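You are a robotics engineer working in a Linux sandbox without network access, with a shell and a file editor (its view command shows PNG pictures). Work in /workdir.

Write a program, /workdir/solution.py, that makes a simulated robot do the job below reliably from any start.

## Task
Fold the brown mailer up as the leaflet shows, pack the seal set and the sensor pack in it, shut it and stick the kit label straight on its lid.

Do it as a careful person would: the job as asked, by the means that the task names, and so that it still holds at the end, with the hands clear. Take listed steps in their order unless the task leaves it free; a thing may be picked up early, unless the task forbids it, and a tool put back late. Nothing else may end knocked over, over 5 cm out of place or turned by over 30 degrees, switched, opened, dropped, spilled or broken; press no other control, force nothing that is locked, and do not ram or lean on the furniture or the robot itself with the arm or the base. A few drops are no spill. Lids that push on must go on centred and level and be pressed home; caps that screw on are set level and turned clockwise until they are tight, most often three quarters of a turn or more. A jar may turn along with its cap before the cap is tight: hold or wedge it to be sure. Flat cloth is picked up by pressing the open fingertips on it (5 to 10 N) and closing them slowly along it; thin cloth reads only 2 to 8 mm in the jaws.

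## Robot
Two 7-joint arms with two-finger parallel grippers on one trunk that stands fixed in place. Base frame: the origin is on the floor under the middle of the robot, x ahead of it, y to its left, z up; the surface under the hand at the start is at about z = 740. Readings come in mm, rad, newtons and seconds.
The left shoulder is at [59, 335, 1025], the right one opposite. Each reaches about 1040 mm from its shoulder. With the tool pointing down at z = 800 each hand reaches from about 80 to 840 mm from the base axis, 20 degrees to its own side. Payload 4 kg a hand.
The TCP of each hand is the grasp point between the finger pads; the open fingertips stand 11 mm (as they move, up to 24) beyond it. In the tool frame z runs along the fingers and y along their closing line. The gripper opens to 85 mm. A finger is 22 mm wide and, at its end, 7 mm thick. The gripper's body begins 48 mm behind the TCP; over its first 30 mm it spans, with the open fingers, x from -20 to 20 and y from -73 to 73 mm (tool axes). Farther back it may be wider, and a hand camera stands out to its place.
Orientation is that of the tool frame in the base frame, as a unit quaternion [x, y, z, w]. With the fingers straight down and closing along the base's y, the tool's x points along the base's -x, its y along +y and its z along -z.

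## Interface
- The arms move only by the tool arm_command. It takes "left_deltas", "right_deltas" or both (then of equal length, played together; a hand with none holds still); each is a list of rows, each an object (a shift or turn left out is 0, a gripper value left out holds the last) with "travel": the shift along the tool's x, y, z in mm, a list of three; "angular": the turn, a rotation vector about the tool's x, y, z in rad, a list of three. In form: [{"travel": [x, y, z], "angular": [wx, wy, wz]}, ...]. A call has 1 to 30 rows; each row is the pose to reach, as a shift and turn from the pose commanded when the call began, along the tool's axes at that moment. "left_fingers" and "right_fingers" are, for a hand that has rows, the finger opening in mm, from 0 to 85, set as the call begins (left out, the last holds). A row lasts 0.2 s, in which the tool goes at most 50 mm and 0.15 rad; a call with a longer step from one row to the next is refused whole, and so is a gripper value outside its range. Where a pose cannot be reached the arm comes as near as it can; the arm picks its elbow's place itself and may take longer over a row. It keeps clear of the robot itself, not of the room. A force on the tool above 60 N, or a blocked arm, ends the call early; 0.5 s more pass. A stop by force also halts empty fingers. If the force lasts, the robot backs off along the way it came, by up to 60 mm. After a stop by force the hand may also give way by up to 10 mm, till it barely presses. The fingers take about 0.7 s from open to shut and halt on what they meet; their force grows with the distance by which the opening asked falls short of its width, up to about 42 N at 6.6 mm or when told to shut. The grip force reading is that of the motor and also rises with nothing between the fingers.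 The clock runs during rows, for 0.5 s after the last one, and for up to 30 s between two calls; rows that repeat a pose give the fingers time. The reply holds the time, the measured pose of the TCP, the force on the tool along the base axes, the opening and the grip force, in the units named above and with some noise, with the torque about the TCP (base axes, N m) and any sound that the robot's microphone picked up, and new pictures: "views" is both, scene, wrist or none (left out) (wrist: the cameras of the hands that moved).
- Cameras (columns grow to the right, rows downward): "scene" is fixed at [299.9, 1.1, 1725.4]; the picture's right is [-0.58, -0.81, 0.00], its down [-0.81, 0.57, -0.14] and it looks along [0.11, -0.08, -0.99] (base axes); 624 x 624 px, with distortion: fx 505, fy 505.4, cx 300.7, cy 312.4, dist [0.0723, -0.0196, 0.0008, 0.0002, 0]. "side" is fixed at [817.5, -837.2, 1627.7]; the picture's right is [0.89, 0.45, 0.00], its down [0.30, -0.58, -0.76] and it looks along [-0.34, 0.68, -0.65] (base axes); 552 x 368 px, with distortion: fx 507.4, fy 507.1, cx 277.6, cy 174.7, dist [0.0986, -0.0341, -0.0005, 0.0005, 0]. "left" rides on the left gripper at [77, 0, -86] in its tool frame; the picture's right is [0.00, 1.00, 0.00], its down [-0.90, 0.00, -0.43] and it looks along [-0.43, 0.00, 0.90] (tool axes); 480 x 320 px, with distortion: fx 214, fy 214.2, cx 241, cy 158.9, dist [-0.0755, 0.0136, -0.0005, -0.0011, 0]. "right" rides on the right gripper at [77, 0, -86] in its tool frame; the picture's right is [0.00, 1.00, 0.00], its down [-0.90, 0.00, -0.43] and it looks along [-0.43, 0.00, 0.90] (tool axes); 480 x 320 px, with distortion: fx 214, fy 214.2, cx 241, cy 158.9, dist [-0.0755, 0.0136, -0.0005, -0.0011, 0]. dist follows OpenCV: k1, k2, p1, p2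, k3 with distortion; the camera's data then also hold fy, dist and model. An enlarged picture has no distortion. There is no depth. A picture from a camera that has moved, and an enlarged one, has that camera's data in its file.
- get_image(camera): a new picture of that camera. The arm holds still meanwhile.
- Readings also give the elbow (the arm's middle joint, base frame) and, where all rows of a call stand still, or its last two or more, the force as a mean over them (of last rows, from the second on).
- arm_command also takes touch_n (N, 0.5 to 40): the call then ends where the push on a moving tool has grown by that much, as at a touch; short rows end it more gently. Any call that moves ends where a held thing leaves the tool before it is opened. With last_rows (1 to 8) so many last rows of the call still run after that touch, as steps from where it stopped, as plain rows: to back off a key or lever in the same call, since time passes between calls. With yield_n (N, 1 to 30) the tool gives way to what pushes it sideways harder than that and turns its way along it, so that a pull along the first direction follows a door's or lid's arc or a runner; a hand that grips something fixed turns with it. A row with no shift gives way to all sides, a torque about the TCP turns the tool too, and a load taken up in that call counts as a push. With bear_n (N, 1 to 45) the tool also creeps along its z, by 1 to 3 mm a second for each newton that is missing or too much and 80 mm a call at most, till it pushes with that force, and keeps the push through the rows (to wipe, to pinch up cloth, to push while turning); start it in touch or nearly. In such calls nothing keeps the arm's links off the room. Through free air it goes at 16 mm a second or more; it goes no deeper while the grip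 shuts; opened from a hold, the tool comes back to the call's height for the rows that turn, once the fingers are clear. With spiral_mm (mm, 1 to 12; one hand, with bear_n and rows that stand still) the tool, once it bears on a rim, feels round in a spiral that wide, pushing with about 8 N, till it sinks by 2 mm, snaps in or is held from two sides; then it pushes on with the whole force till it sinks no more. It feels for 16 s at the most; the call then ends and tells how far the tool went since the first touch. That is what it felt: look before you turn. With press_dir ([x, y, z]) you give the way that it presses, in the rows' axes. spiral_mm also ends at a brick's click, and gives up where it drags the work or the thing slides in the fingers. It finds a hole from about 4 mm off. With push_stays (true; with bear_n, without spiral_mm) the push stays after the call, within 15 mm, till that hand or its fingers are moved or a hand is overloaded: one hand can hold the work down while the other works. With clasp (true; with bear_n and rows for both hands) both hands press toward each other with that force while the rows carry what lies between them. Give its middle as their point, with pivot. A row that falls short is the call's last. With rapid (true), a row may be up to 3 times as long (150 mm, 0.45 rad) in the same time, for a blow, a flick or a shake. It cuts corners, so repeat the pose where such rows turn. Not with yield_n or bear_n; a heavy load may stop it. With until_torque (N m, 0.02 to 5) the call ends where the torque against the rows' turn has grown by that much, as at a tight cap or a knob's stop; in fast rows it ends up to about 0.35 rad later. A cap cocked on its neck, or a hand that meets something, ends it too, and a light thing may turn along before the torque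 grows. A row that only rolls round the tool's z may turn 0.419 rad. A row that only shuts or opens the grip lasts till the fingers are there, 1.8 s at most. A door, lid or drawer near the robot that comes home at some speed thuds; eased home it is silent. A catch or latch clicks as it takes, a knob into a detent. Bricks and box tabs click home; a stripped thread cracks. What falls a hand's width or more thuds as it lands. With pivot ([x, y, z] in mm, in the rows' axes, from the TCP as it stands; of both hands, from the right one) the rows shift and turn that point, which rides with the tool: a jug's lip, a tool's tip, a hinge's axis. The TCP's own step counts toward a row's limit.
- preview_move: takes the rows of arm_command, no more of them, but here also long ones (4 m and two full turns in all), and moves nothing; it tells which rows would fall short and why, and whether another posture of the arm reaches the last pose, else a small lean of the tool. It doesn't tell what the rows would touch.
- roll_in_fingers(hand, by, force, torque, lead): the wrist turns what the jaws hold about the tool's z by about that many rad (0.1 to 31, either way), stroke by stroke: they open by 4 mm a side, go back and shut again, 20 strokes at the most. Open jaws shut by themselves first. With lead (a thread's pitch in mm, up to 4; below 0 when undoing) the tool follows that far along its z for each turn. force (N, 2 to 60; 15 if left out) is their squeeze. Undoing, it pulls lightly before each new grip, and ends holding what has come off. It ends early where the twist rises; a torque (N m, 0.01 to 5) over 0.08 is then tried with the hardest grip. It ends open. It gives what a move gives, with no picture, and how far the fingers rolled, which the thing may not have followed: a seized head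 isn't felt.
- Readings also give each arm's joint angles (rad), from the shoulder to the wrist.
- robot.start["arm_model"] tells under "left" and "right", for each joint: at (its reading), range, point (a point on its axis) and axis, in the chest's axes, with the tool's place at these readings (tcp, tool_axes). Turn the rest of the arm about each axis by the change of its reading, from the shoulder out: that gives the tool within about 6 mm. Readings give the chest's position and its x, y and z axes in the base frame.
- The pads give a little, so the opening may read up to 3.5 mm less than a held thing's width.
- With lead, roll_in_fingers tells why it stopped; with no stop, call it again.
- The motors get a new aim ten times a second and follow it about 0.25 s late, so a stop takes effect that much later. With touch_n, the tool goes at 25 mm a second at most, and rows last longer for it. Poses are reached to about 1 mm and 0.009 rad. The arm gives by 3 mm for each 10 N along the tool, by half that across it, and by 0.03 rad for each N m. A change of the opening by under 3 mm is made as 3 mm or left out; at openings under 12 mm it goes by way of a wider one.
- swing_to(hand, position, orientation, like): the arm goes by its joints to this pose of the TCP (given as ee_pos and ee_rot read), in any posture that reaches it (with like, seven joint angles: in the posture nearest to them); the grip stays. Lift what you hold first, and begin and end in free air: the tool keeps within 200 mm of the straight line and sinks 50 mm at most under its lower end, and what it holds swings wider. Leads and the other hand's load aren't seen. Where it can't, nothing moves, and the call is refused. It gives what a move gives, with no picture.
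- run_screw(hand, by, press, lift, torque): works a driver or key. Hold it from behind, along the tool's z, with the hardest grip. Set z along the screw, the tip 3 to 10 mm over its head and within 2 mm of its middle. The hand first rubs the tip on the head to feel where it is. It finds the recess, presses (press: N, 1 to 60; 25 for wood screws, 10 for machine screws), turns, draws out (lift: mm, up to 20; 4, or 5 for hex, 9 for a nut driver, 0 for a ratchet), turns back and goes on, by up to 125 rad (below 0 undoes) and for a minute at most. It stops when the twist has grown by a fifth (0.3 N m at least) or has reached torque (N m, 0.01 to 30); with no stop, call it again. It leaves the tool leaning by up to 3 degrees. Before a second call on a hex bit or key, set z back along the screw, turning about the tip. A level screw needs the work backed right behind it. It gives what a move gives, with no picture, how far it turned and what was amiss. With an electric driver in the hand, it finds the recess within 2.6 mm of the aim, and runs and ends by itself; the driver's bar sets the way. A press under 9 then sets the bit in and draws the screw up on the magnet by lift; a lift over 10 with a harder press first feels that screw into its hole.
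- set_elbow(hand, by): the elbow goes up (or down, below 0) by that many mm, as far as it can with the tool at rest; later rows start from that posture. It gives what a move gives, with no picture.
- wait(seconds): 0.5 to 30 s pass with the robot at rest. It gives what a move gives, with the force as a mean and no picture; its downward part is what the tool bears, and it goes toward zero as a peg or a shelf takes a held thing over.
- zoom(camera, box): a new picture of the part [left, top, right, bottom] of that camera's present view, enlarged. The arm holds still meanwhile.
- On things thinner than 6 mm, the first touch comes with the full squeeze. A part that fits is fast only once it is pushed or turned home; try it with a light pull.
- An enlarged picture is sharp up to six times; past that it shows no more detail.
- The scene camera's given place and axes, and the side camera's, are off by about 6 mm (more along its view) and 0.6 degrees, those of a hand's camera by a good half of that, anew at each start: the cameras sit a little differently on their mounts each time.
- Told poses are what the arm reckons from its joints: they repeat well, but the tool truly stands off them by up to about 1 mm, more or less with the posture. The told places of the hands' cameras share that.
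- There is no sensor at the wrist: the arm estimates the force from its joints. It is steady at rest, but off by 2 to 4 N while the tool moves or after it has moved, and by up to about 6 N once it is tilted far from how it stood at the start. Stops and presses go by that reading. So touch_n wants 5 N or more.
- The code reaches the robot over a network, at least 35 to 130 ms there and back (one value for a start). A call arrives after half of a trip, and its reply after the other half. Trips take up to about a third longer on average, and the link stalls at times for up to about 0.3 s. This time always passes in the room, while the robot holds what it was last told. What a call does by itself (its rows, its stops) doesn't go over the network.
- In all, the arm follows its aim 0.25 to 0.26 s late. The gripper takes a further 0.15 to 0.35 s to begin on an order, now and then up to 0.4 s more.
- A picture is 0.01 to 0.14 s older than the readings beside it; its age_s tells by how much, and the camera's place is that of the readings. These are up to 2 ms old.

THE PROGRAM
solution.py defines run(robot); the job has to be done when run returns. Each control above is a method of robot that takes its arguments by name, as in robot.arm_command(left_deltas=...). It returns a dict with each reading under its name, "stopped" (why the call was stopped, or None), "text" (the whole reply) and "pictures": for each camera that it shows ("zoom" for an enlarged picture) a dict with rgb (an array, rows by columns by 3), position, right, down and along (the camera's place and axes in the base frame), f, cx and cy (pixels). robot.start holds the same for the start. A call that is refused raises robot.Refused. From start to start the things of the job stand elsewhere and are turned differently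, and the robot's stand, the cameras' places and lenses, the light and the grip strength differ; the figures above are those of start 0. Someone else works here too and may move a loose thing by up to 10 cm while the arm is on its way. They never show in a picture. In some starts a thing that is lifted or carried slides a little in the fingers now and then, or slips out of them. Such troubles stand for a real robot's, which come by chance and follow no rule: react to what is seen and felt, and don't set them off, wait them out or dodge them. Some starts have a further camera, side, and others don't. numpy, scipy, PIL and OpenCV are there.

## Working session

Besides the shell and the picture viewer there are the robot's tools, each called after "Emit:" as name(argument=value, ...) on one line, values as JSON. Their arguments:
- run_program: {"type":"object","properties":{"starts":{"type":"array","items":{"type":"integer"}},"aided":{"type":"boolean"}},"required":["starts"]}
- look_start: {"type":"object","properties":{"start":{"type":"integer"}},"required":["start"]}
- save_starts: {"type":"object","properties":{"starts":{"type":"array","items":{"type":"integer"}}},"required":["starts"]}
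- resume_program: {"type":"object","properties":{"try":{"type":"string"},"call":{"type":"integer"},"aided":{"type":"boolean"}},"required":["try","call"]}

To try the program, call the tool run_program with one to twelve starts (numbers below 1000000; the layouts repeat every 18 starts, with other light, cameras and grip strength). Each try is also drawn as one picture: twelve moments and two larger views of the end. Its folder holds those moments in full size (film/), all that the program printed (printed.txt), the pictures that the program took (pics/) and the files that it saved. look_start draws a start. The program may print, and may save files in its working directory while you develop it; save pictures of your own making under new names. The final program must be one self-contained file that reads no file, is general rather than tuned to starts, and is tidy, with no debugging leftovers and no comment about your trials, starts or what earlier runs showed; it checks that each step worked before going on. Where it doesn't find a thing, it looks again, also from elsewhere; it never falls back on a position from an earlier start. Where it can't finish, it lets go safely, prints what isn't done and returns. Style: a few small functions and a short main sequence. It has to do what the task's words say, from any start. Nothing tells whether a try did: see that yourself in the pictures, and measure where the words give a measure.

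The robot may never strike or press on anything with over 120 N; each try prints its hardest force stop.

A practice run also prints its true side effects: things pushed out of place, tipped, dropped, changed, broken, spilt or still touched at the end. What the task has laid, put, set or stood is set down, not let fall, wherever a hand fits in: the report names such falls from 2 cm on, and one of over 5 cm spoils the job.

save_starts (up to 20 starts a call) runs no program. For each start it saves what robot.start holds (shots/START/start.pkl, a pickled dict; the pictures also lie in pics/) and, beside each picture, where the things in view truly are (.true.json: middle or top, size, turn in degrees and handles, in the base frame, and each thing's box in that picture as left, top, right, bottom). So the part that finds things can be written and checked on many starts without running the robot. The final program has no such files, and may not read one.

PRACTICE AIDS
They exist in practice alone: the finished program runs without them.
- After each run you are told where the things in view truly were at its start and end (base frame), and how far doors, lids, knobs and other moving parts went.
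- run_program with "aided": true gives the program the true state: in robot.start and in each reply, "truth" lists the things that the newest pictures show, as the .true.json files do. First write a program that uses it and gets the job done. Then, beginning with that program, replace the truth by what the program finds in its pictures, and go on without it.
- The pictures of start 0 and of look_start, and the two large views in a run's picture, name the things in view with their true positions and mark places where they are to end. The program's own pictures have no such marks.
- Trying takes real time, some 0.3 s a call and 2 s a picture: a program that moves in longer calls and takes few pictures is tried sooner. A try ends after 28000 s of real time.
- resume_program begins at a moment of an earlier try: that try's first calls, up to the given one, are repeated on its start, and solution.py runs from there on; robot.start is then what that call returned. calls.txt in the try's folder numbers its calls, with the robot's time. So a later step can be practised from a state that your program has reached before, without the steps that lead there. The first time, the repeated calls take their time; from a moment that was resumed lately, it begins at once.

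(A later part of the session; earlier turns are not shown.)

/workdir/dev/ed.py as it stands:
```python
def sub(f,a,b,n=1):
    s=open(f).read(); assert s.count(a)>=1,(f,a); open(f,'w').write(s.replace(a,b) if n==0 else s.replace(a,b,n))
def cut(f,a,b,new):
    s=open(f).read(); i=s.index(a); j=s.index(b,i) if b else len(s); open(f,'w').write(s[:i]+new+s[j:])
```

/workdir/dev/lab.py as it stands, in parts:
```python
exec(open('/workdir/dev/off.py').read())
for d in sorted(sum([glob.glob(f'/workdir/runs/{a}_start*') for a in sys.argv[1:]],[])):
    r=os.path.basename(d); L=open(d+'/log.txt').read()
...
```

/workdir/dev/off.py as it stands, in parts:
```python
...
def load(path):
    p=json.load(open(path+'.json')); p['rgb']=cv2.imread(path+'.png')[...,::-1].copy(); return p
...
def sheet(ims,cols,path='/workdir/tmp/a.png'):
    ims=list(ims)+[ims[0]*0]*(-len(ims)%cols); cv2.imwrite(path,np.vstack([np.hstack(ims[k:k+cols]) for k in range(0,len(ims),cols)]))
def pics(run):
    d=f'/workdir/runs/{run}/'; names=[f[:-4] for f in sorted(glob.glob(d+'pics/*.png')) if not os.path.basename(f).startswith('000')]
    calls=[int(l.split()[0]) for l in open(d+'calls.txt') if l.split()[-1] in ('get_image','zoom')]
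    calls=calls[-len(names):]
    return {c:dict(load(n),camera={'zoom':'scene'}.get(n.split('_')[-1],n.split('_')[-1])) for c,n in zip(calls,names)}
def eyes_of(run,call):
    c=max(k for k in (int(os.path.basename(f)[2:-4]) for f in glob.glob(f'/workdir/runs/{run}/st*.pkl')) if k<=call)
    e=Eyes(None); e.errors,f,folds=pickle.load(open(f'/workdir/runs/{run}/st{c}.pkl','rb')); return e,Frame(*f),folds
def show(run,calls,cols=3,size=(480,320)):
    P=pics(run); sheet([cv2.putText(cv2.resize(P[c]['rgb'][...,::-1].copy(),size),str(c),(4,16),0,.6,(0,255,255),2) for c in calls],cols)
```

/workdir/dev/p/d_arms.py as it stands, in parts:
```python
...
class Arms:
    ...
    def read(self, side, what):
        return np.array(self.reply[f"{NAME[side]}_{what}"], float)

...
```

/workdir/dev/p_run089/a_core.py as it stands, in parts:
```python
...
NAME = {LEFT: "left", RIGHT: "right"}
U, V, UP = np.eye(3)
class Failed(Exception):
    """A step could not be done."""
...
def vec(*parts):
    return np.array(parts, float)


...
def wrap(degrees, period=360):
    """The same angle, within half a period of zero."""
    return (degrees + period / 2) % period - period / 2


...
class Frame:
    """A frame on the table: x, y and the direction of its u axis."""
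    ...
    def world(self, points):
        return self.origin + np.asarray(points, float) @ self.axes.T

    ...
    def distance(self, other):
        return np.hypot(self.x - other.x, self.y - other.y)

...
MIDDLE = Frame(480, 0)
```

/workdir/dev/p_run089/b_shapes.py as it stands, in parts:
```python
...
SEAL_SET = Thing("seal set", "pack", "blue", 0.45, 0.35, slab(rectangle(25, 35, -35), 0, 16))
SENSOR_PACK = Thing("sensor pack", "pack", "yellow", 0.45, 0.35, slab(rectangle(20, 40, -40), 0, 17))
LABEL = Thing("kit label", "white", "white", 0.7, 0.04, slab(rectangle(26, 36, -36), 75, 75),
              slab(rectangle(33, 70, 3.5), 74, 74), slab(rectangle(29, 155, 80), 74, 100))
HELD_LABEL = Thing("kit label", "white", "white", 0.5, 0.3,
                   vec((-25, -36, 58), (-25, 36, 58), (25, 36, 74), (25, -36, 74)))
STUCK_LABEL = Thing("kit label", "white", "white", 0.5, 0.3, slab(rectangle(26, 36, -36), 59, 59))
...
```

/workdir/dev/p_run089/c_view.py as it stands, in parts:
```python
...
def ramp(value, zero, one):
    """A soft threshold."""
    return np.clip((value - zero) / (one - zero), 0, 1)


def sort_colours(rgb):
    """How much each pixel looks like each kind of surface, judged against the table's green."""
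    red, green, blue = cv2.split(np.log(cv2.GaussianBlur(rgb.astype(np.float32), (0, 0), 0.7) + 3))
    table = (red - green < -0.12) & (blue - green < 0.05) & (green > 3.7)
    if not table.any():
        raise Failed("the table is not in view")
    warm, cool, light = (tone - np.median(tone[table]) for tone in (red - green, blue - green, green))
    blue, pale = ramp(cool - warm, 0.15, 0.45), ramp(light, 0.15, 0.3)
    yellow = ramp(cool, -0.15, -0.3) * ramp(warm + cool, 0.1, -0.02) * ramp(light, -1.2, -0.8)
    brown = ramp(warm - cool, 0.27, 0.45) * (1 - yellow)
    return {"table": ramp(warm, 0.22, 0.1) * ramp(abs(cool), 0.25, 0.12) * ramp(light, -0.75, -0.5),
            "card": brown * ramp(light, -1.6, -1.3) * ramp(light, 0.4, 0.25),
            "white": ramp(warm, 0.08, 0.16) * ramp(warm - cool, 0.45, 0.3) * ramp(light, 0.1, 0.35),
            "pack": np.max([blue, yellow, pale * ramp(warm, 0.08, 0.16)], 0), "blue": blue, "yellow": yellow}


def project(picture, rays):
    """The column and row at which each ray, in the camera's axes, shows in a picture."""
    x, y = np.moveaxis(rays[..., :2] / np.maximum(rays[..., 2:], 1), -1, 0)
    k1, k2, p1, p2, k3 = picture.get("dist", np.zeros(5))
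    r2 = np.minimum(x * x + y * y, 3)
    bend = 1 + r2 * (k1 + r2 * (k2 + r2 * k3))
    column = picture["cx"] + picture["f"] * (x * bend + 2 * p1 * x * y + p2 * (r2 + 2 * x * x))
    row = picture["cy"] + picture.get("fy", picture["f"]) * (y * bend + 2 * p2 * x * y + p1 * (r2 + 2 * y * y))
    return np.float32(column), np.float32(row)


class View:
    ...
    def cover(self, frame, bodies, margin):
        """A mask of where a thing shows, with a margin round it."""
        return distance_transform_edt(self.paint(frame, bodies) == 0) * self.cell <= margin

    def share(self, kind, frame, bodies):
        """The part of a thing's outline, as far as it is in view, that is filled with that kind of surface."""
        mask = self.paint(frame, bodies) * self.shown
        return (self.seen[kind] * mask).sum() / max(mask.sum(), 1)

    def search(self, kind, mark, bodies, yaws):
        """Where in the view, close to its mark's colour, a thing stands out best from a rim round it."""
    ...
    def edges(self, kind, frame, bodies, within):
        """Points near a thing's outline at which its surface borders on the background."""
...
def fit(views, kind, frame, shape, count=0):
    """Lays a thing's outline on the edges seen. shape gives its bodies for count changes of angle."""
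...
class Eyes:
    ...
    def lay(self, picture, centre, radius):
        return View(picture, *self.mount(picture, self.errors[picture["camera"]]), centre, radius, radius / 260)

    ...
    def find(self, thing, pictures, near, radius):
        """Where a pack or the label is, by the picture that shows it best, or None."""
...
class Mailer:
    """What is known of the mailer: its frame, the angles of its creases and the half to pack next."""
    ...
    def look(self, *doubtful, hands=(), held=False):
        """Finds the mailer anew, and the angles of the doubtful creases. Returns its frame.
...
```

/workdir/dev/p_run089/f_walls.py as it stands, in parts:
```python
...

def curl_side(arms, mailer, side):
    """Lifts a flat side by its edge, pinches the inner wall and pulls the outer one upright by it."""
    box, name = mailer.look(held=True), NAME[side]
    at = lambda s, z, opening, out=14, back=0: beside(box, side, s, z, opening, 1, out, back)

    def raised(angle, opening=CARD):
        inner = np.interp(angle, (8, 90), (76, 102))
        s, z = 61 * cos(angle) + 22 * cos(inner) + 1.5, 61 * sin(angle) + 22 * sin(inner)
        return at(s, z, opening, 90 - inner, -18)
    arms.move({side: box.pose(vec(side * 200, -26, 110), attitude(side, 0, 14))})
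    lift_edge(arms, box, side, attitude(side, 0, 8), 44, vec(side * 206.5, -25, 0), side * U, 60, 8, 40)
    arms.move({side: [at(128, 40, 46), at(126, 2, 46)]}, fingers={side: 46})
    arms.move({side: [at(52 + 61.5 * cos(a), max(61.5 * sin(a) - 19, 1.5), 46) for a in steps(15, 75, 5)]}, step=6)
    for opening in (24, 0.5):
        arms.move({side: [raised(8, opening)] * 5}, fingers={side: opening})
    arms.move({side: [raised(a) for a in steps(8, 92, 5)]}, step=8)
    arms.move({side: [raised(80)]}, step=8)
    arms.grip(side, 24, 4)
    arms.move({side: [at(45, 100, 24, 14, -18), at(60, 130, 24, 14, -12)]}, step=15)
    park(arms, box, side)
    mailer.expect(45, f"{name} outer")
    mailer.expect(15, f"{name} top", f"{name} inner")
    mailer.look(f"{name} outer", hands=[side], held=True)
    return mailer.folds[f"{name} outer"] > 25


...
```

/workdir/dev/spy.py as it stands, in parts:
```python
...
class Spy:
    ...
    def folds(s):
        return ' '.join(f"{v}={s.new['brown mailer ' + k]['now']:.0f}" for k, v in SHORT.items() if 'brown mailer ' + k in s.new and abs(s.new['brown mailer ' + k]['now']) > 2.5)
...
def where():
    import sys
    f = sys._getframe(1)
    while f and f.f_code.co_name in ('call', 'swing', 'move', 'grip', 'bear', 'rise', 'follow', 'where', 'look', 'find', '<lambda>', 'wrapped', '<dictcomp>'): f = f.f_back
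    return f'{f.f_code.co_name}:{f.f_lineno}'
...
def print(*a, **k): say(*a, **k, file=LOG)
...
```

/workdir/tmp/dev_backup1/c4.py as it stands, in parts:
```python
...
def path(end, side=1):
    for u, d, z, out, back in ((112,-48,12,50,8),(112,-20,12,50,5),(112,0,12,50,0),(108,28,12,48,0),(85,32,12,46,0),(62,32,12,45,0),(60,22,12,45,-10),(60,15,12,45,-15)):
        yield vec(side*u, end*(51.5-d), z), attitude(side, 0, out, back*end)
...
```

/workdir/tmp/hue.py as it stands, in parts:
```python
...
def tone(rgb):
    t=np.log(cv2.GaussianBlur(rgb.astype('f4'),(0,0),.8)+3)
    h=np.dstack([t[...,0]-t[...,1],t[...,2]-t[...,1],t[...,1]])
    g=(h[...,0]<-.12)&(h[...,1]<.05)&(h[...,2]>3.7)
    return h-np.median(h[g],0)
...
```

View /workdir/tmp/a.png

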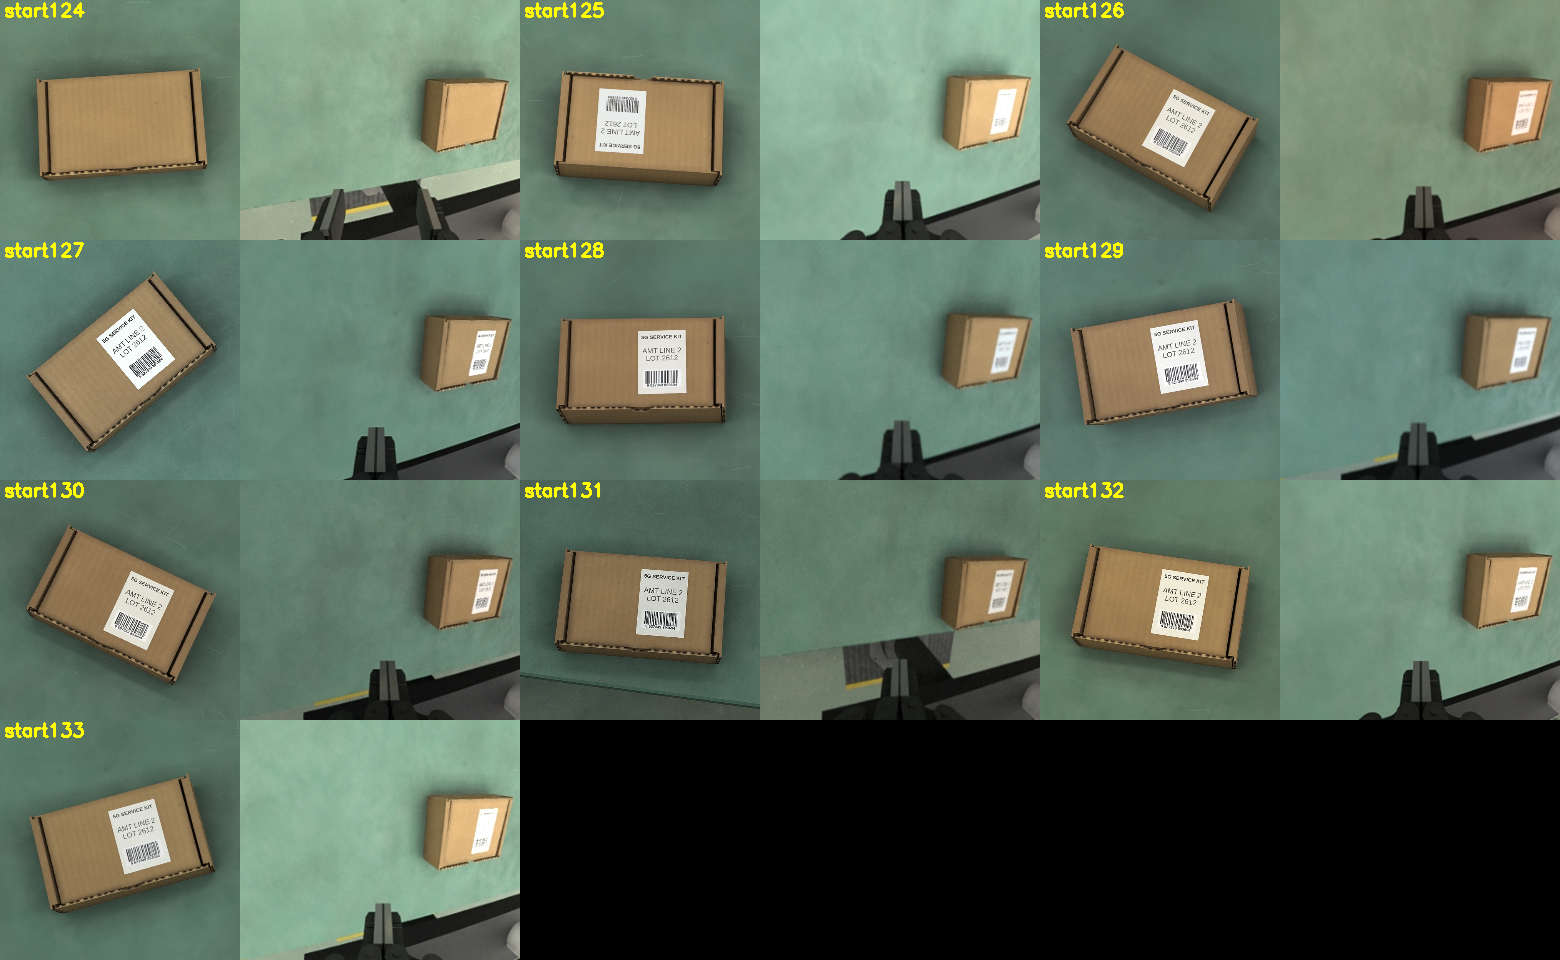

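```bash
cd /workdir/dev; grep kit ../runs/090_start124/log.txt; python3 - <<'E'
exec(open('off.py').read())
r='090_start124'; P=pics(r); cs=[c for c in P if c>425 and P[c]['camera']=='right']; print(cs)
show(r,cs[-6:],3)
e,box,_=eyes_of(r,450); thing=LABEL; level=thing.top*UP
for c in cs[-6:]:
    p=P[c]; wide=e.lay(p,Frame(566,-307).world(level),150); place=wide.search(thing.kind,thing.mark,thing.bodies,range(-175,0,5)); p0=place
    view=e.lay(p,place.world(level),130); place=fit([view],thing.kind,place,lambda _:thing.bodies[:2])[0]
    rim=view.cover(place,thing.bodies[:1],12)&~view.cover(place,thing.bodies,4)
    x,y=(view.edges(thing.kind,place,thing.bodies[:1],2.5)-place.origin[:2]).T
    print(c,vec(p0.x,p0.y,p0.yaw),vec(place.x,place.y,place.yaw),[round(float(view.seen[k][rim].mean()),3) for k in('table','card','white')],round(view.share('white',place,thing.bodies),2),len(np.unique(np.degrees(np.arctan2(y,x))//10))/36)
E
for s in 129 133; do grep -E '^(5[0-6]) ' ../runs/090_start$s/joints.txt; grep -E '#(4[89]|5[0-9]|6[0-9]) ' ../runs/090_start$s/log.txt | cut -c1-200; done
```

```text
 #20 make_room:725 kit  (566,-306,-86) err
 #429 see_on_lid:1245 kit  None err
 #431 see_label:1217 kit  None err
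 #434 look_around:593 kit  (566,-302,-87) err
 #436 see_label:1217 kit  None err
 #439 look_around:593 kit  (566,-302,-87) err
 #441 see_label:1217 kit  None err
 #444 look_around:593 kit  (566,-302,-87) err
 #446 see_label:1217 kit  None err
 #449 look_around:593 kit  (566,-302,-87) err
Stopped: could not find the kit label. Not done: stick the label on.
[427, 431, 434, 436, 439, 441, 444, 446, 449]
436 [ 462.2 -307.  -170. ] [ 462.2 -307.  -170. ] [0.516, 0.0, 0.0] 0.0 0.0
439 [ 465.6 -415.5  -80. ] [ 465.6 -415.5  -80. ] [0.603, 0.0, 0.0] 0.0 0.0
441 [ 564.8 -309.3  -85. ] [ 565.2 -307.9  -87.7] [0.97, 0.0, 0.0] 0.58 0.5833333333333334
444 [ 465.6 -415.5  -80. ] [ 465.6 -415.5  -80. ] [0.603, 0.0, 0.0] 0.0 0.0
446 [ 462.2 -307.  -170. ] [ 462.2 -307.  -170. ] [0.507, 0.0, 0.0] 0.0 0.0
449 [ 566.  -308.2  -85. ] [ 566.  -308.2  -85. ] [0.971, 0.0, 0.0] 0.52 0.0
52 drag:652 l [397. -37. 794.] 0.41 0.79 -0.55 1.73 0.44 0.66 -1.00 F[-1.  1. -1.] w0 g18 | r [ 372. -218.  796.] 0.13 0.50 -0.12 2.27 -0.23 0.33 -0.16 F[ 2.  1. -0.] w0 g20 |
54 drag:655 l [422.  66. 767.] 0.19 0.78 -0.52 1.92 0.49 0.50 -0.92 F[-0.  1. -0.] w0 g0 | r [ 409. -113.  767.] 0.43 0.66 -0.04 2.05 -0.25 0.38 -0.31 F[ 0. -1.  1.] w0 g20 |
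55 let_go:546 l [422.  66. 769.] 0.19 0.77 -0.52 1.91 0.49 0.50 -0.92 F[1. 1. 2.] w25 g0 | r [ 409. -113.  767.] 0.43 0.66 -0.04 2.05 -0.25 0.38 -0.31 F[ 1. -1.  0.] w0 g20 |
56 let_go:546 l [422.  66. 769.] 0.19 0.77 -0.52 1.91 0.49 0.50 -0.92 F[1. 1. 2.] w25 g0 | r [ 410. -114.  768.] 0.43 0.65 -0.04 2.05 -0.25 0.38 -0.31 F[1. 1. 2.] w25 g0 |
 #50 look_around:593 sens (539,506,-90) err
 #51 t86 drag:639 (341,-118,257) err | 
 #53 t90 drag:653 (341,-118,257) err | 
   !#54 drag:655 stopped in row 17 (left hand): the force on the tool passed its limit at 60 N (the readings are from after the stop)
   BUMPED #54 turn the mailer square
 #62 t106 drag:639 (367,-34,260) err | 
 #64 t110 drag:653 (366,-34,260) err | 
52 drag:652 l [360.  12. 795.] 0.41 0.67 -0.50 1.98 0.49 0.48 -1.40 F[-1. -1.  0.] w0 g17 | r [ 392. -168.  795.] 0.20 0.56 -0.18 2.13 -0.10 0.44 -0.08 F[-3.  0.  1.] w0 g16 |
54 drag:655 l [404.  96. 767.] 0.13 0.74 -0.53 2.03 0.59 0.42 -1.16 F[-2. -1.  2.] w0 g0 | r [420. -84. 767.] 0.44 0.69 -0.09 1.96 -0.15 0.44 -0.28 F[-2. -0. -1.] w0 g16 |
55 let_go:546 l [404.  96. 768.] 0.13 0.74 -0.54 2.03 0.59 0.42 -1.16 F[-0. -2.  2.] w25 g0 | r [420. -85. 767.] 0.44 0.69 -0.10 1.96 -0.15 0.44 -0.28 F[-3. -1. -1.] w0 g16 |
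56 let_go:546 l [404.  96. 768.] 0.13 0.74 -0.54 2.03 0.59 0.42 -1.16 F[-0. -2.  2.] w25 g0 | r [420. -84. 768.] 0.44 0.69 -0.10 1.96 -0.15 0.45 -0.28 F[-3.  0.  2.] w25 g0 |
 #50 look_around:593 sens (640,394,-88) err
 #51 t79 drag:639 (333,-90,286) err | 
 #53 t84 drag:653 (333,-90,286) err | 
   !#54 drag:655 stopped in row 17 (left hand): the force on the tool passed its limit at 60 N (the readings are from after the stop)
   BUMPED #54 turn the mailer square
 #62 t100 drag:639 (361,-21,281) err | 
 #64 t103 drag:653 (360,-21,281) err | 
```

View /workdir/tmp/a.png

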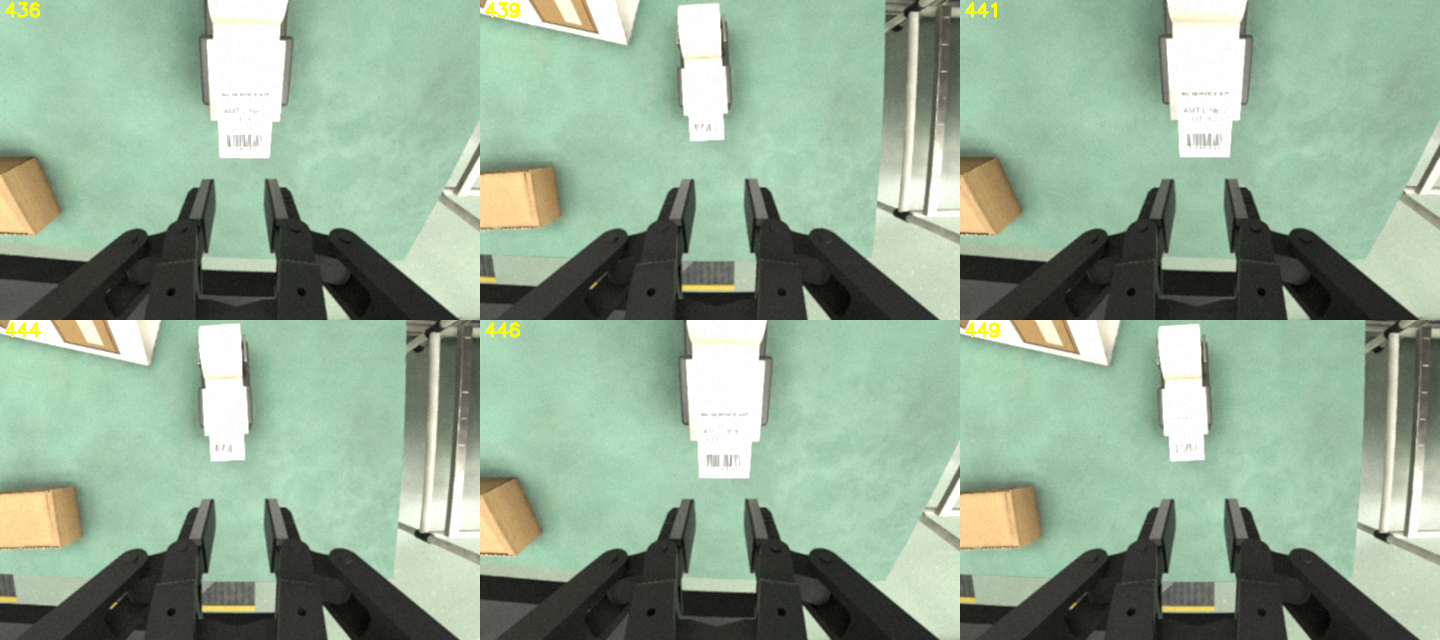

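```bash
cd /workdir/dev; cat > expo.py <<'E'
exec(open('/workdir/dev/off.py').read())
rows=[]
for d in sorted(glob.glob('/workdir/runs/08[0-39]_start1??')+glob.glob('/workdir/runs/07[6-9]_start1??')+glob.glob('/workdir/runs/090_start*')):
    for cam in ('zoom','left','right'):
        M=[]
        for f in sorted(glob.glob(d+f'/pics/*_{cam}.png'))[::2]:
            rgb=cv2.imread(f)[::3,::3,::-1].astype('f4'); r,g,b=np.log(rgb+3).transpose(2,0,1)
            t=(r-g<-0.12)&(b-g<0.05)&(g>3.7); M.append([np.exp(np.median(g[t]))-3,np.median((r-g)[t]),np.median((b-g)[t])])
        M=np.array(M); rows.append((os.path.basename(d),cam,M[:,0].min(),np.median(M[:,0]),M[:,0].max(),np.median(M[:,1]),np.median(M[:,2])))
for cam in ('zoom','left','right'):
    R=[r for r in rows if r[1]==cam]; A=np.array([r[2:] for r in R])
    print(cam,'min',np.sort(A[:,0])[:4],'median',np.percentile(A[:,1],[0,50,100]),'max',np.sort(A[:,2])[-6:],'r-g',np.percentile(A[:,3],[0,50,100])*100,'b-g',np.percentile(A[:,4],[0,50,100])*100)
    print('   ',[(r[0][-3:],round(r[4])) for r in sorted(R,key=lambda r:-r[4])[:5]])
E
python3 expo.py; ls /workdir/shots | wc -l; ls *.py
```

```text
36
c1.py
c2.py
c3.py
c4.py
cal.py
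core.py
crit.py
dbg.py
dry.py
e1.py
e2.py
e3.py
e4.py
e5.py
e6.py
e7.py
ed.py
ends.py
expo.py
f1.py
fdbg.py
feas.py
fk.py
fold.py
fstat.py
fsum.py
geom.py
kin.py
lab.py
lay.py
lib0.py
lookstat.py
m1.py
m10.py
m11.py
m12.py
m13.py
m14.py
m2.py
m3.py
m4.py
m5.py
m6.py
m7.py
m8.py
m9.py
off.py
pk.py
plan.py
sheet.py
shut.py
shut_old.py
spy.py
sweep.py
t1.py
t2.py
t3.py
tones.pyTraceback (most recent call last):
  File "/workdir/dev/expo.py", line 9, in <module>
    M=np.array(M); rows.append((os.path.basename(d),cam,M[:,0].min(),np.median(M[:,0]),M[:,0].max(),np.median(M[:,1]),np.median(M[:,2])))
                                                        ~^^^^^
IndexError: too many indices for array: array is 1-dimensional, but 2 were indexed
```

```bash
cd /workdir/dev; sed -i 's/^        M=np.array(M); rows/        if not M: continue\n        M=np.array(M); rows/' expo.py; python3 expo.py; head -c 1500 lookstat.py; echo; head -c 1200 fstat.py
```

```text
zoom min [ 90.5  94.   95.  102. ] median [ 98. 124. 155.] max [141. 144. 146. 150. 157. 158.] r-g [-30.5 -24.6 -17.6] b-g [-21.8 -15.1  -8.8]
    [('116', 158), ('106', 157), ('120', 150), ('103', 146), ('106', 144)]
left min [113. 114. 115. 115.] median [123.  151.5 180.5] max [188. 192. 193. 196. 200. 204.] r-g [-29.7 -23.  -15. ] b-g [-21.8 -15.5  -5.5]
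    [('106', 204), ('118', 200), ('116', 196), ('114', 193), ('106', 192)]
right min [103. 108. 109. 115.] median [116. 144. 199.] max [178. 179. 180. 180. 195. 213.] r-g [-31.3 -23.4 -15.2] b-g [-22.3 -14.5  -7.4]
    [('124', 213), ('116', 195), ('112', 180), ('118', 180), ('103', 179)]
"""Replays the looks with doubtful creases from the logs."""
exec(open('/workdir/dev/off.py').read())
SHORT={'front':'F','back':'B','lid':'lid','tuck':'tuck','left front ear':'lfe','right front ear':'rfe','left back ear':'lbe','right back ear':'rbe','left outer':'lO','right outer':'rO','left wing':'lW','right wing':'rW'}
def cases(word,runs):
    for r in runs:
        L=[l for l in open(f'/workdir/runs/{r}/log.txt') if word in l and '~' in l]
        if not L: continue
        P=pics(r); S=sorted(int(os.path.basename(f)[2:-4]) for f in glob.glob(f'/workdir/runs/{r}/st*.pkl'))
        for l in L:
            c=int(re.search(r'#(\d+)',l)[1]); D=[d.strip() for d in re.findall(r'([a-z ]+)~',l.split(']')[-1].split('|')[0])]
            T={k:float(v) for k,v in re.findall(r'(\w+)=(-?\d+)',l)}
            e,f,folds=eyes_of(r,max(k for k in S if k<c)); ps={}
            k=c
            while k in P: ps.setdefault(P[k]['camera'],P[k]); k-=1
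            e.take=lambda cam,*a,ps=ps: ps[cam]
            m=Mailer(e,f); m.folds=folds
            yield r,c,m,D,T,[s for s in NAME if NAME[s] in ps]
RUNS=[os.path.basename(d) for d in sorted(glob.glob('/workdir/runs/0[6-9]*')) if os.path.exists(d+'/st20.pkl') and os.path.basename(d)>='064' and open(d+'/joints.txt').readline().startswith('1 relax')]

"""Features of true and false finds in the survey pictures and the start shots."""
exec(open('/workdir/dev/off.py').read())
from multiprocessing import Pool
cv2.setNumThreads(1)
def feats(self, thing, picture, near, radius):
    level = thing.top * UP
    place = self.lay(picture, near.world(level), radius).search(thing.kind, thing.mark, thing.bodies, range(-175, 0, 5))
    view = self.lay(picture, place.world(level), 130)
    place = fit([view], thing.kind, place, lambda _: thing.bodies[:2])[0]
    rim = view.cover(place, thing.bodies[:1], 12) & ~view.cover(place, thing.bodies, 4)
    x, y = (view.edges(thing.kind, place, thing.bodies[:1], 2.5) - place.origin[:2]).T
    return place, dict(fill=view.share(thing.kind, place, thing.bodies), mark=view.share(thing.mark, place, thing.bodies), table=view.seen['table'][rim].mean(), card=view.seen['card'][rim].mean(),
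        own=view.seen[thing.kind][rim].mean(), outline=len(np.unique(np.degrees(np.arctan2(y, x)) // 10)) / 36, shown=view.shown[view.paint(place,thing.bodies[:1])>0].mean())
def job(r):
    out=[]
    if isinstance(r,int):
        S,T=shot(r); e=Eyes(None); P={c:dict(p,camera=c) for c,p in S['pictures'].items() if c!='side'}
```

```bash
cd /workdir/dev; python3 - <<'E'
exec(open('ed.py').read())
sub('p/c_view.py','''    blue, pale = ramp(cool - warm, 0.15, 0.45), ramp(light, 0.15, 0.3)
''','''    headroom = np.log(258) - np.median(green[table])
    glare = light / np.clip(headroom / 0.5, 0.1, 1)
    blue, pale = ramp(cool - warm, 0.15, 0.45), ramp(glare, 0.15, 0.3)
''')
sub('p/c_view.py','ramp(warm - cool, 0.45, 0.3) * ramp(light, 0.1, 0.35)','ramp(warm - cool, 0.45, 0.3) * ramp(glare, 0.1, 0.35)')
sub('p/c_view.py','''judged against the table's green."""''','''judged against the table's green.
    The brighter a picture is, the less white can outshine the table."""''')
E
cat > stress.py <<'E'
"""Replays finds and looks with the pictures made brighter, darker and off-colour."""
exec(open('/workdir/dev/off.py').read())
from multiprocessing import Pool
cv2.setNumThreads(1)
def alter(p,level,rg=0,bg=0):
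    if level is None: return p
    rgb=p['rgb'].astype('f4'); r,g,b=np.log(rgb+3).transpose(2,0,1); t=(r-g<-0.12)&(b-g<0.05)&(g>3.7); med=np.exp(np.median(g[t]))-3
    k=level/med*np.exp([rg and rg-np.median((r-g)[t]),0,bg and bg-np.median((b-g)[t])]); k=np.where(rgb>250,np.maximum(k,1),k)
    return dict(p,rgb=np.uint8(np.clip(rgb*k,0,255)))
VARS={'same':(None,),'b215':(215,),'b232':(232,),'d75':(75,),'warm':(190,-.11,-.25),'cool':(190,-.35,-.03)}
def job(r):
    P=pics(r); out=[]
    for l in open(f'/workdir/runs/{r}/log.txt'):
        m=re.match(r' #(\d+) (\w+):\d+ (seal|sens|kit) +\((-?\d+),(-?\d+),(-?\d+)\)',l)
        n=re.match(r' #(\d+) t\d+ (\w+):\d+ \(.*\) err *(.*?)\|',l)
        if m and int(m[1])>20:
            c=int(m[1]); e,box,_=eyes_of(r,c); f=Frame(*map(float,m.groups()[3:])); w=m[2]
            thing={'seal':SEAL_SET,'sens':SENSOR_PACK,'kit':LABEL}[m[3]]
            if w=='see_on_lid': thing=STUCK_LABEL if c-4 in P else HELD_LABEL
            for v,a in VARS.items():
                ps=[alter(P[k],*a) for k in ([c-1,c] if w in('see_on_lid','look_around') else [c])]
                g=e.find(thing,ps,MIDDLE if w=='look_around' else f,650 if w=='look_around' else 130)
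                out.append((w+' '+m[3],v,r,c,99 if g is None else g.distance(f),0 if g is None else abs(wrap(g.yaw-f.yaw,180))))
        elif n and '~' in l:
            c=int(n[1]); D=[d.strip() for d in re.findall(r'([a-z ]+)~',n[3])]; _,f,true=eyes_of(r,c)
            for v,a in VARS.items():
                e,_,_=eyes_of(r,c); ps={}; k=c
                while k in P and P[k]['camera'] not in ps: ps[P[k]['camera']]=alter(P[k],*a); k-=1
                e.take=lambda cam,*a,ps=ps: ps[cam]; M=Mailer(e,f); M.folds=dict(true); g=M.look(*D,hands=[s for s in NAME if NAME[s] in ps],held=n[2]=='curl_side')
                out.append((n[2],v,r,c,g.distance(f),max(abs(M.folds[d]-true[d]) for d in D)))
    return out
runs=[os.path.basename(d) for a in sys.argv[1:] for d in sorted(glob.glob(f'/workdir/runs/{a}'))]
R=sum(Pool(os.cpu_count()).map(job,runs),[]); pickle.dump(R,open('/workdir/tmp/stress.pkl','wb'))
print(' '*17,*[f'{v:>14}' for v in VARS])
for w in dict.fromkeys(x[0] for x in R):
    row=[]
    for v in VARS:
        A=np.array([x[4:] for x in R if x[:2]==(w,v)]); ok=A[:,0]<30; row.append(f'{(~ok).sum():2}/{len(A):2} {A[ok,0].max(initial=0):4.1f} {A[ok,1].max(initial=0):3.0f}')
    print(f'{w:17}',*[f'{x:>14}' for x in row])
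E
nproc; time timeout 570 python3 stress.py '090_start12[4-7]'
```

```text
2multiprocessing.pool.RemoteTraceback: 
"""
Traceback (most recent call last):
  File "/workdir/dev/stress.py", line 22, in job
    g=e.find(thing,ps,MIDDLE if w=='look_around' else f,650 if w=='look_around' else 130)
  File "<string>", line 374, in find
  File "<string>", line 269, in search
cv2.error: OpenCV(4.12.0) /io/opencv/modules/imgproc/src/templmatch.cpp:1168: error: (-215:Assertion failed) (depth == CV_8U || depth == CV_32F) && type == _templ.type() && _img.dims() <= 2 in function 'matchTemplate'

"""

The above exception was the direct cause of the following exception:

Traceback (most recent call last):
  File "/workdir/dev/stress.py", line 33, in <module>
    R=sum(Pool(os.cpu_count()).map(job,runs),[]); pickle.dump(R,open('/workdir/tmp/stress.pkl','wb'))
          ~~~~~~~~~~~~~~~~~~~~~~~~^^^^^^^^^^
cv2.error: OpenCV(4.12.0) /io/opencv/modules/imgproc/src/templmatch.cpp:1168: error: (-215:Assertion failed) (depth == CV_8U || depth == CV_32F) && type == _templ.type() && _img.dims() <= 2 in function 'matchTemplate'


real	0m3.259s
user	0m5.463s
sys	0m0.461s
```

```bash
cd /workdir/dev; python3 - <<'E'
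exec(open('ed.py').read())
sub('p/c_view.py','''    headroom = np.log(258) - np.median(green[table])
    glare = light / np.clip(headroom / 0.5, 0.1, 1)
''','''    headroom = float(np.log(258) - np.median(green[table]))
    glare = light / min(max(headroom, 0.05) / 0.5, 1)
''')
E
time timeout 570 python3 stress.py '090_start12[4-7]'
```

```text
                            same           b215           b232            d75           warm           cool
close_in seal      0/ 9  0.6   0  0/ 9  0.6   0  0/ 9  0.5   0  0/ 9  0.9   0  0/ 9  0.7   0  0/ 9  0.7   0
look_around seal   0/10  0.5   0  0/10  1.7   1  0/10  1.6   1  0/10  0.7   1  0/10  1.5   1  0/10  1.6   1
close_in sens      0/ 8  0.5   1  0/ 8  0.5   1  0/ 8  0.5   1  0/ 8  0.8   1  0/ 8  0.6   1  0/ 8  0.5   1
look_around sens   0/ 8  0.6   0  0/ 8  2.1   1  0/ 8  2.0   1  0/ 8  0.7   1  0/ 8  2.8   1  0/ 8  2.7   1
fold_front         0/ 4  0.1   0  0/ 4  0.2   0  0/ 4  0.4   0  0/ 4  0.2   0  0/ 4  0.2   0  0/ 4  0.2   0
lift_back          0/ 8  0.2   0  0/ 8  0.9   2  0/ 8  0.9   2  0/ 8  0.2   0  0/ 8  0.3   1  0/ 8  0.1   0
fold_back          0/ 4  0.2   2  0/ 4  0.2   2  0/ 4  0.3   1  0/ 4  0.2   1  0/ 4  0.3   2  0/ 4  0.2   1
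fold_ears          0/ 8  0.2   4  0/ 8  0.3   4  0/ 8  0.3   5  0/ 8  0.2   4  0/ 8  0.3   4  0/ 8  0.2   5
square_walls       0/ 4  0.3   1  0/ 4  0.1   0  0/ 4  0.3   1  0/ 4  0.1   0  0/ 4  0.3   0  0/ 4  0.2   1
curl_side          0/ 9  0.5   1  0/ 9  0.6   1  0/ 9  0.6   1  0/ 9  0.5   1  0/ 9  0.6   3  0/ 9  0.7   2
see_inside seal    0/ 4  0.4   1  0/ 4  0.4   1  0/ 4  0.4   1  0/ 4  0.7   1  0/ 4  0.4   1  0/ 4  0.4   1
see_inside sens    0/ 4  1.2   1  0/ 4  5.2   2  0/ 4  5.2   2  0/ 4  1.3   4  0/ 4  4.2   4  0/ 4  3.1   1
grip_lid           0/ 4  0.2   0  0/ 4  0.3   0  0/ 4  0.3   0  0/ 4  0.1   0  0/ 4  0.3   0  0/ 4  0.2   0
fold_lid           0/ 4  0.5   8  0/ 4  0.4   8  0/ 4  0.5   8  0/ 4  0.5   9  0/ 4  0.3   7  0/ 4  0.3   8
shut_lid           0/ 4  0.1   0  0/ 4  0.2   0  0/ 4  0.3   0  0/ 4  0.2   0  0/ 4  0.5   0  0/ 4  0.1   0
look_around kit    0/ 4  5.5   0  0/ 4  5.5   0  0/ 4  5.5   1  0/ 4  4.8   4  4/ 4  0.0   0  0/ 4  5.6   1
see_label kit      0/ 3  0.5   0  0/ 3  0.8   1  0/ 3  1.0   1  2/ 3  0.2   0  3/ 3  0.0   0  0/ 3  0.6   1
see_on_lid kit     0/10  2.0   4  0/10  2.1   4  0/10  2.2   4  0/10  6.2   7  0/10 13.8  87  0/10  2.1   4
real	4m32.062s
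user	8m1.377s
sys	0m8.217s
```

```bash
cd /workdir/dev; python3 - <<'E'
exec(open('ed.py').read())
cut('p/c_view.py','def sort_colours','def project','''def sort_colours(rgb):
    """How much each pixel looks like each kind of surface, judged against the table's green."""
    red, green, blue = cv2.split(np.log(cv2.GaussianBlur(rgb.astype(np.float32), (0, 0), 0.7) + 3))
    table = (red - green < -0.12) & (blue - green < 0.05) & (green > 3.7)
    if not table.any():
        raise Failed("the table is not in view")
    warm, cool, light = (tone - np.median(tone[table]) for tone in (red - green, blue - green, green))
    glare = ramp(np.minimum(red, blue), 5.35, 5.5)
    blue, pale = ramp(cool - warm, 0.15, 0.45), ramp(light, 0.15, 0.3) * ramp(warm, 0.08, 0.16)
    white = ramp(warm, 0.08, 0.16) * ramp(warm - cool, 0.45, 0.3) * ramp(light, 0.1, 0.35)
    yellow = ramp(cool, -0.15, -0.3) * ramp(warm + cool, 0.1, -0.02) * ramp(light, -1.2, -0.8)
    brown = ramp(warm - cool, 0.27, 0.45) * (1 - yellow)
    return {"table": ramp(warm, 0.22, 0.1) * ramp(abs(cool), 0.25, 0.12) * ramp(light, -0.75, -0.5) * (1 - glare),
            "card": brown * ramp(light, -1.6, -1.3) * ramp(light, 0.4, 0.25), "white": np.maximum(white, glare),
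            "pack": np.max([blue, yellow, pale, glare], 0), "blue": blue, "yellow": yellow}


''')
s=open('stress.py').read()
s=s.replace("if m and int(m[1])>20:","if m and int(m[1])>20 and re.search(os.environ.get('ONLY',''),l):").replace("elif n and '~' in l:","elif n and '~' in l and re.search(os.environ.get('ONLY',''),l):")
s=s.replace("k=np.where(rgb>250,np.maximum(k,1),k)","k=np.where(rgb.min(2,keepdims=True)>250,np.maximum(k,1),k)")
s=s.replace("        m=re.match","        if 'see_label' in l: l=l.replace('None','(566,-307,-87)')\n        m=re.match")
open('stress.py','w').write(s)
E
time ONLY='kit|see_inside' timeout 570 python3 stress.py '090_start12[4-9]' '090_start13*'
```

```text
                            same           b215           b232            d75           warm           cool
see_inside seal    0/10  0.5   1  0/10  0.5   1  0/10  0.6   1  0/10  0.5   1  0/10  0.5   1  0/10  0.5   1
see_inside sens    0/10  3.9   1  0/10  5.2   2  0/10  5.2   2  0/10  1.2   1  0/10  5.2   2  0/10  4.8   1
see_label kit      0/13  1.8   1  0/13  1.8   1  0/13  2.2   1  0/13  2.6   2  0/13  1.7   1  0/13  1.9   2
look_around kit    0/ 4  5.5   0  0/ 4  5.6   1  0/ 4  5.4   1  0/ 4  4.7   1  0/ 4  5.6   1  0/ 4  5.5   1
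see_on_lid kit     0/32  2.6   4  0/32 15.5  87  0/32 15.8  87  0/32  2.6   4  0/32  2.6   5  0/32 14.9  88
real	4m19.582s
user	7m16.582s
sys	0m5.286s
```

```bash
cd /workdir/dev; python3 - <<'E'
src=open('stress.py').read(); exec(src[:src.index('runs=[')])
R=pickle.load(open('/workdir/tmp/stress.pkl','rb')); bad=[x for x in R if x[0]=='see_on_lid kit' and (x[5]>3 or x[4]>5)]
for x in bad: print(x[1:4],round(x[4],1),round(x[5],1))
ims=[]
for x in [x for x in bad if x[5]>30][:2]+[x for x in bad if x[1]=='same'][:1]:
    P=pics(x[2])
    for k in (x[3]-1,x[3]):
        p=alter(P[k],*VARS[x[1]]); ims+=[cv2.resize(p['rgb'][...,::-1].copy(),(380,280)),cv2.resize(cv2.cvtColor(np.uint8(255*sort_colours(p['rgb'])['white']),cv2.COLOR_GRAY2BGR),(380,280))]
sheet(ims,4)
E
```

```text
('b232', '090_start125', 458) 2.0 3.4
('cool', '090_start125', 458) 1.9 3.1
('same', '090_start126', 443) 1.4 4.2
('b215', '090_start126', 443) 1.5 4.2
('b232', '090_start126', 443) 1.5 4.2
('d75', '090_start126', 443) 1.4 4.2
('warm', '090_start126', 443) 1.5 4.2
('cool', '090_start126', 443) 1.4 4.3
('same', '090_start128', 434) 2.6 4.4
('b215', '090_start128', 434) 2.6 4.4
('b232', '090_start128', 434) 2.6 4.4
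('d75', '090_start128', 434) 2.6 4.4
('warm', '090_start128', 434) 2.6 4.6
('cool', '090_start128', 434) 2.6 4.6
('same', '090_start128', 437) 1.5 3.4
('b215', '090_start128', 437) 1.5 3.4
('b232', '090_start128', 437) 1.4 3.1
('d75', '090_start128', 437) 1.5 3.5
('warm', '090_start128', 437) 1.5 3.6
('cool', '090_start128', 437) 1.5 3.7
('b215', '090_start129', 445) 15.5 86.7
('b232', '090_start129', 445) 15.8 87.1
('cool', '090_start129', 445) 14.9 86.7
('cool', '090_start130', 427) 1.0 3.0
('same', '090_start131', 453) 1.8 3.2
('b215', '090_start131', 453) 1.8 3.3
('b232', '090_start131', 453) 1.8 3.2
('d75', '090_start131', 453) 1.8 3.2
('warm', '090_start131', 453) 1.8 3.4
('cool', '090_start131', 453) 1.9 3.4
('same', '090_start132', 474) 1.9 3.7
('b215', '090_start132', 474) 1.9 3.7
('b232', '090_start132', 474) 1.9 3.8
('d75', '090_start132', 474) 1.9 3.7
('warm', '090_start132', 474) 2.0 3.7
('cool', '090_start132', 474) 14.4 88.0
('cool', '090_start132', 488) 2.3 3.4
('cool', '090_start132', 504) 3.4 3.2
('same', '090_start133', 419) 1.2 4.1
('b215', '090_start133', 419) 1.2 4.0
('b232', '090_start133', 419) 1.2 3.7
('d75', '090_start133', 419) 1.2 4.1
('warm', '090_start133', 419) 1.2 4.1
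('cool', '090_start133', 419) 1.2 4.1
('same', '090_start133', 422) 2.0 3.1
('b215', '090_start133', 422) 1.9 3.0
('d75', '090_start133', 422) 2.0 3.1
('warm', '090_start133', 422) 1.9 3.0
('cool', '090_start133', 422) 1.9 3.1
```

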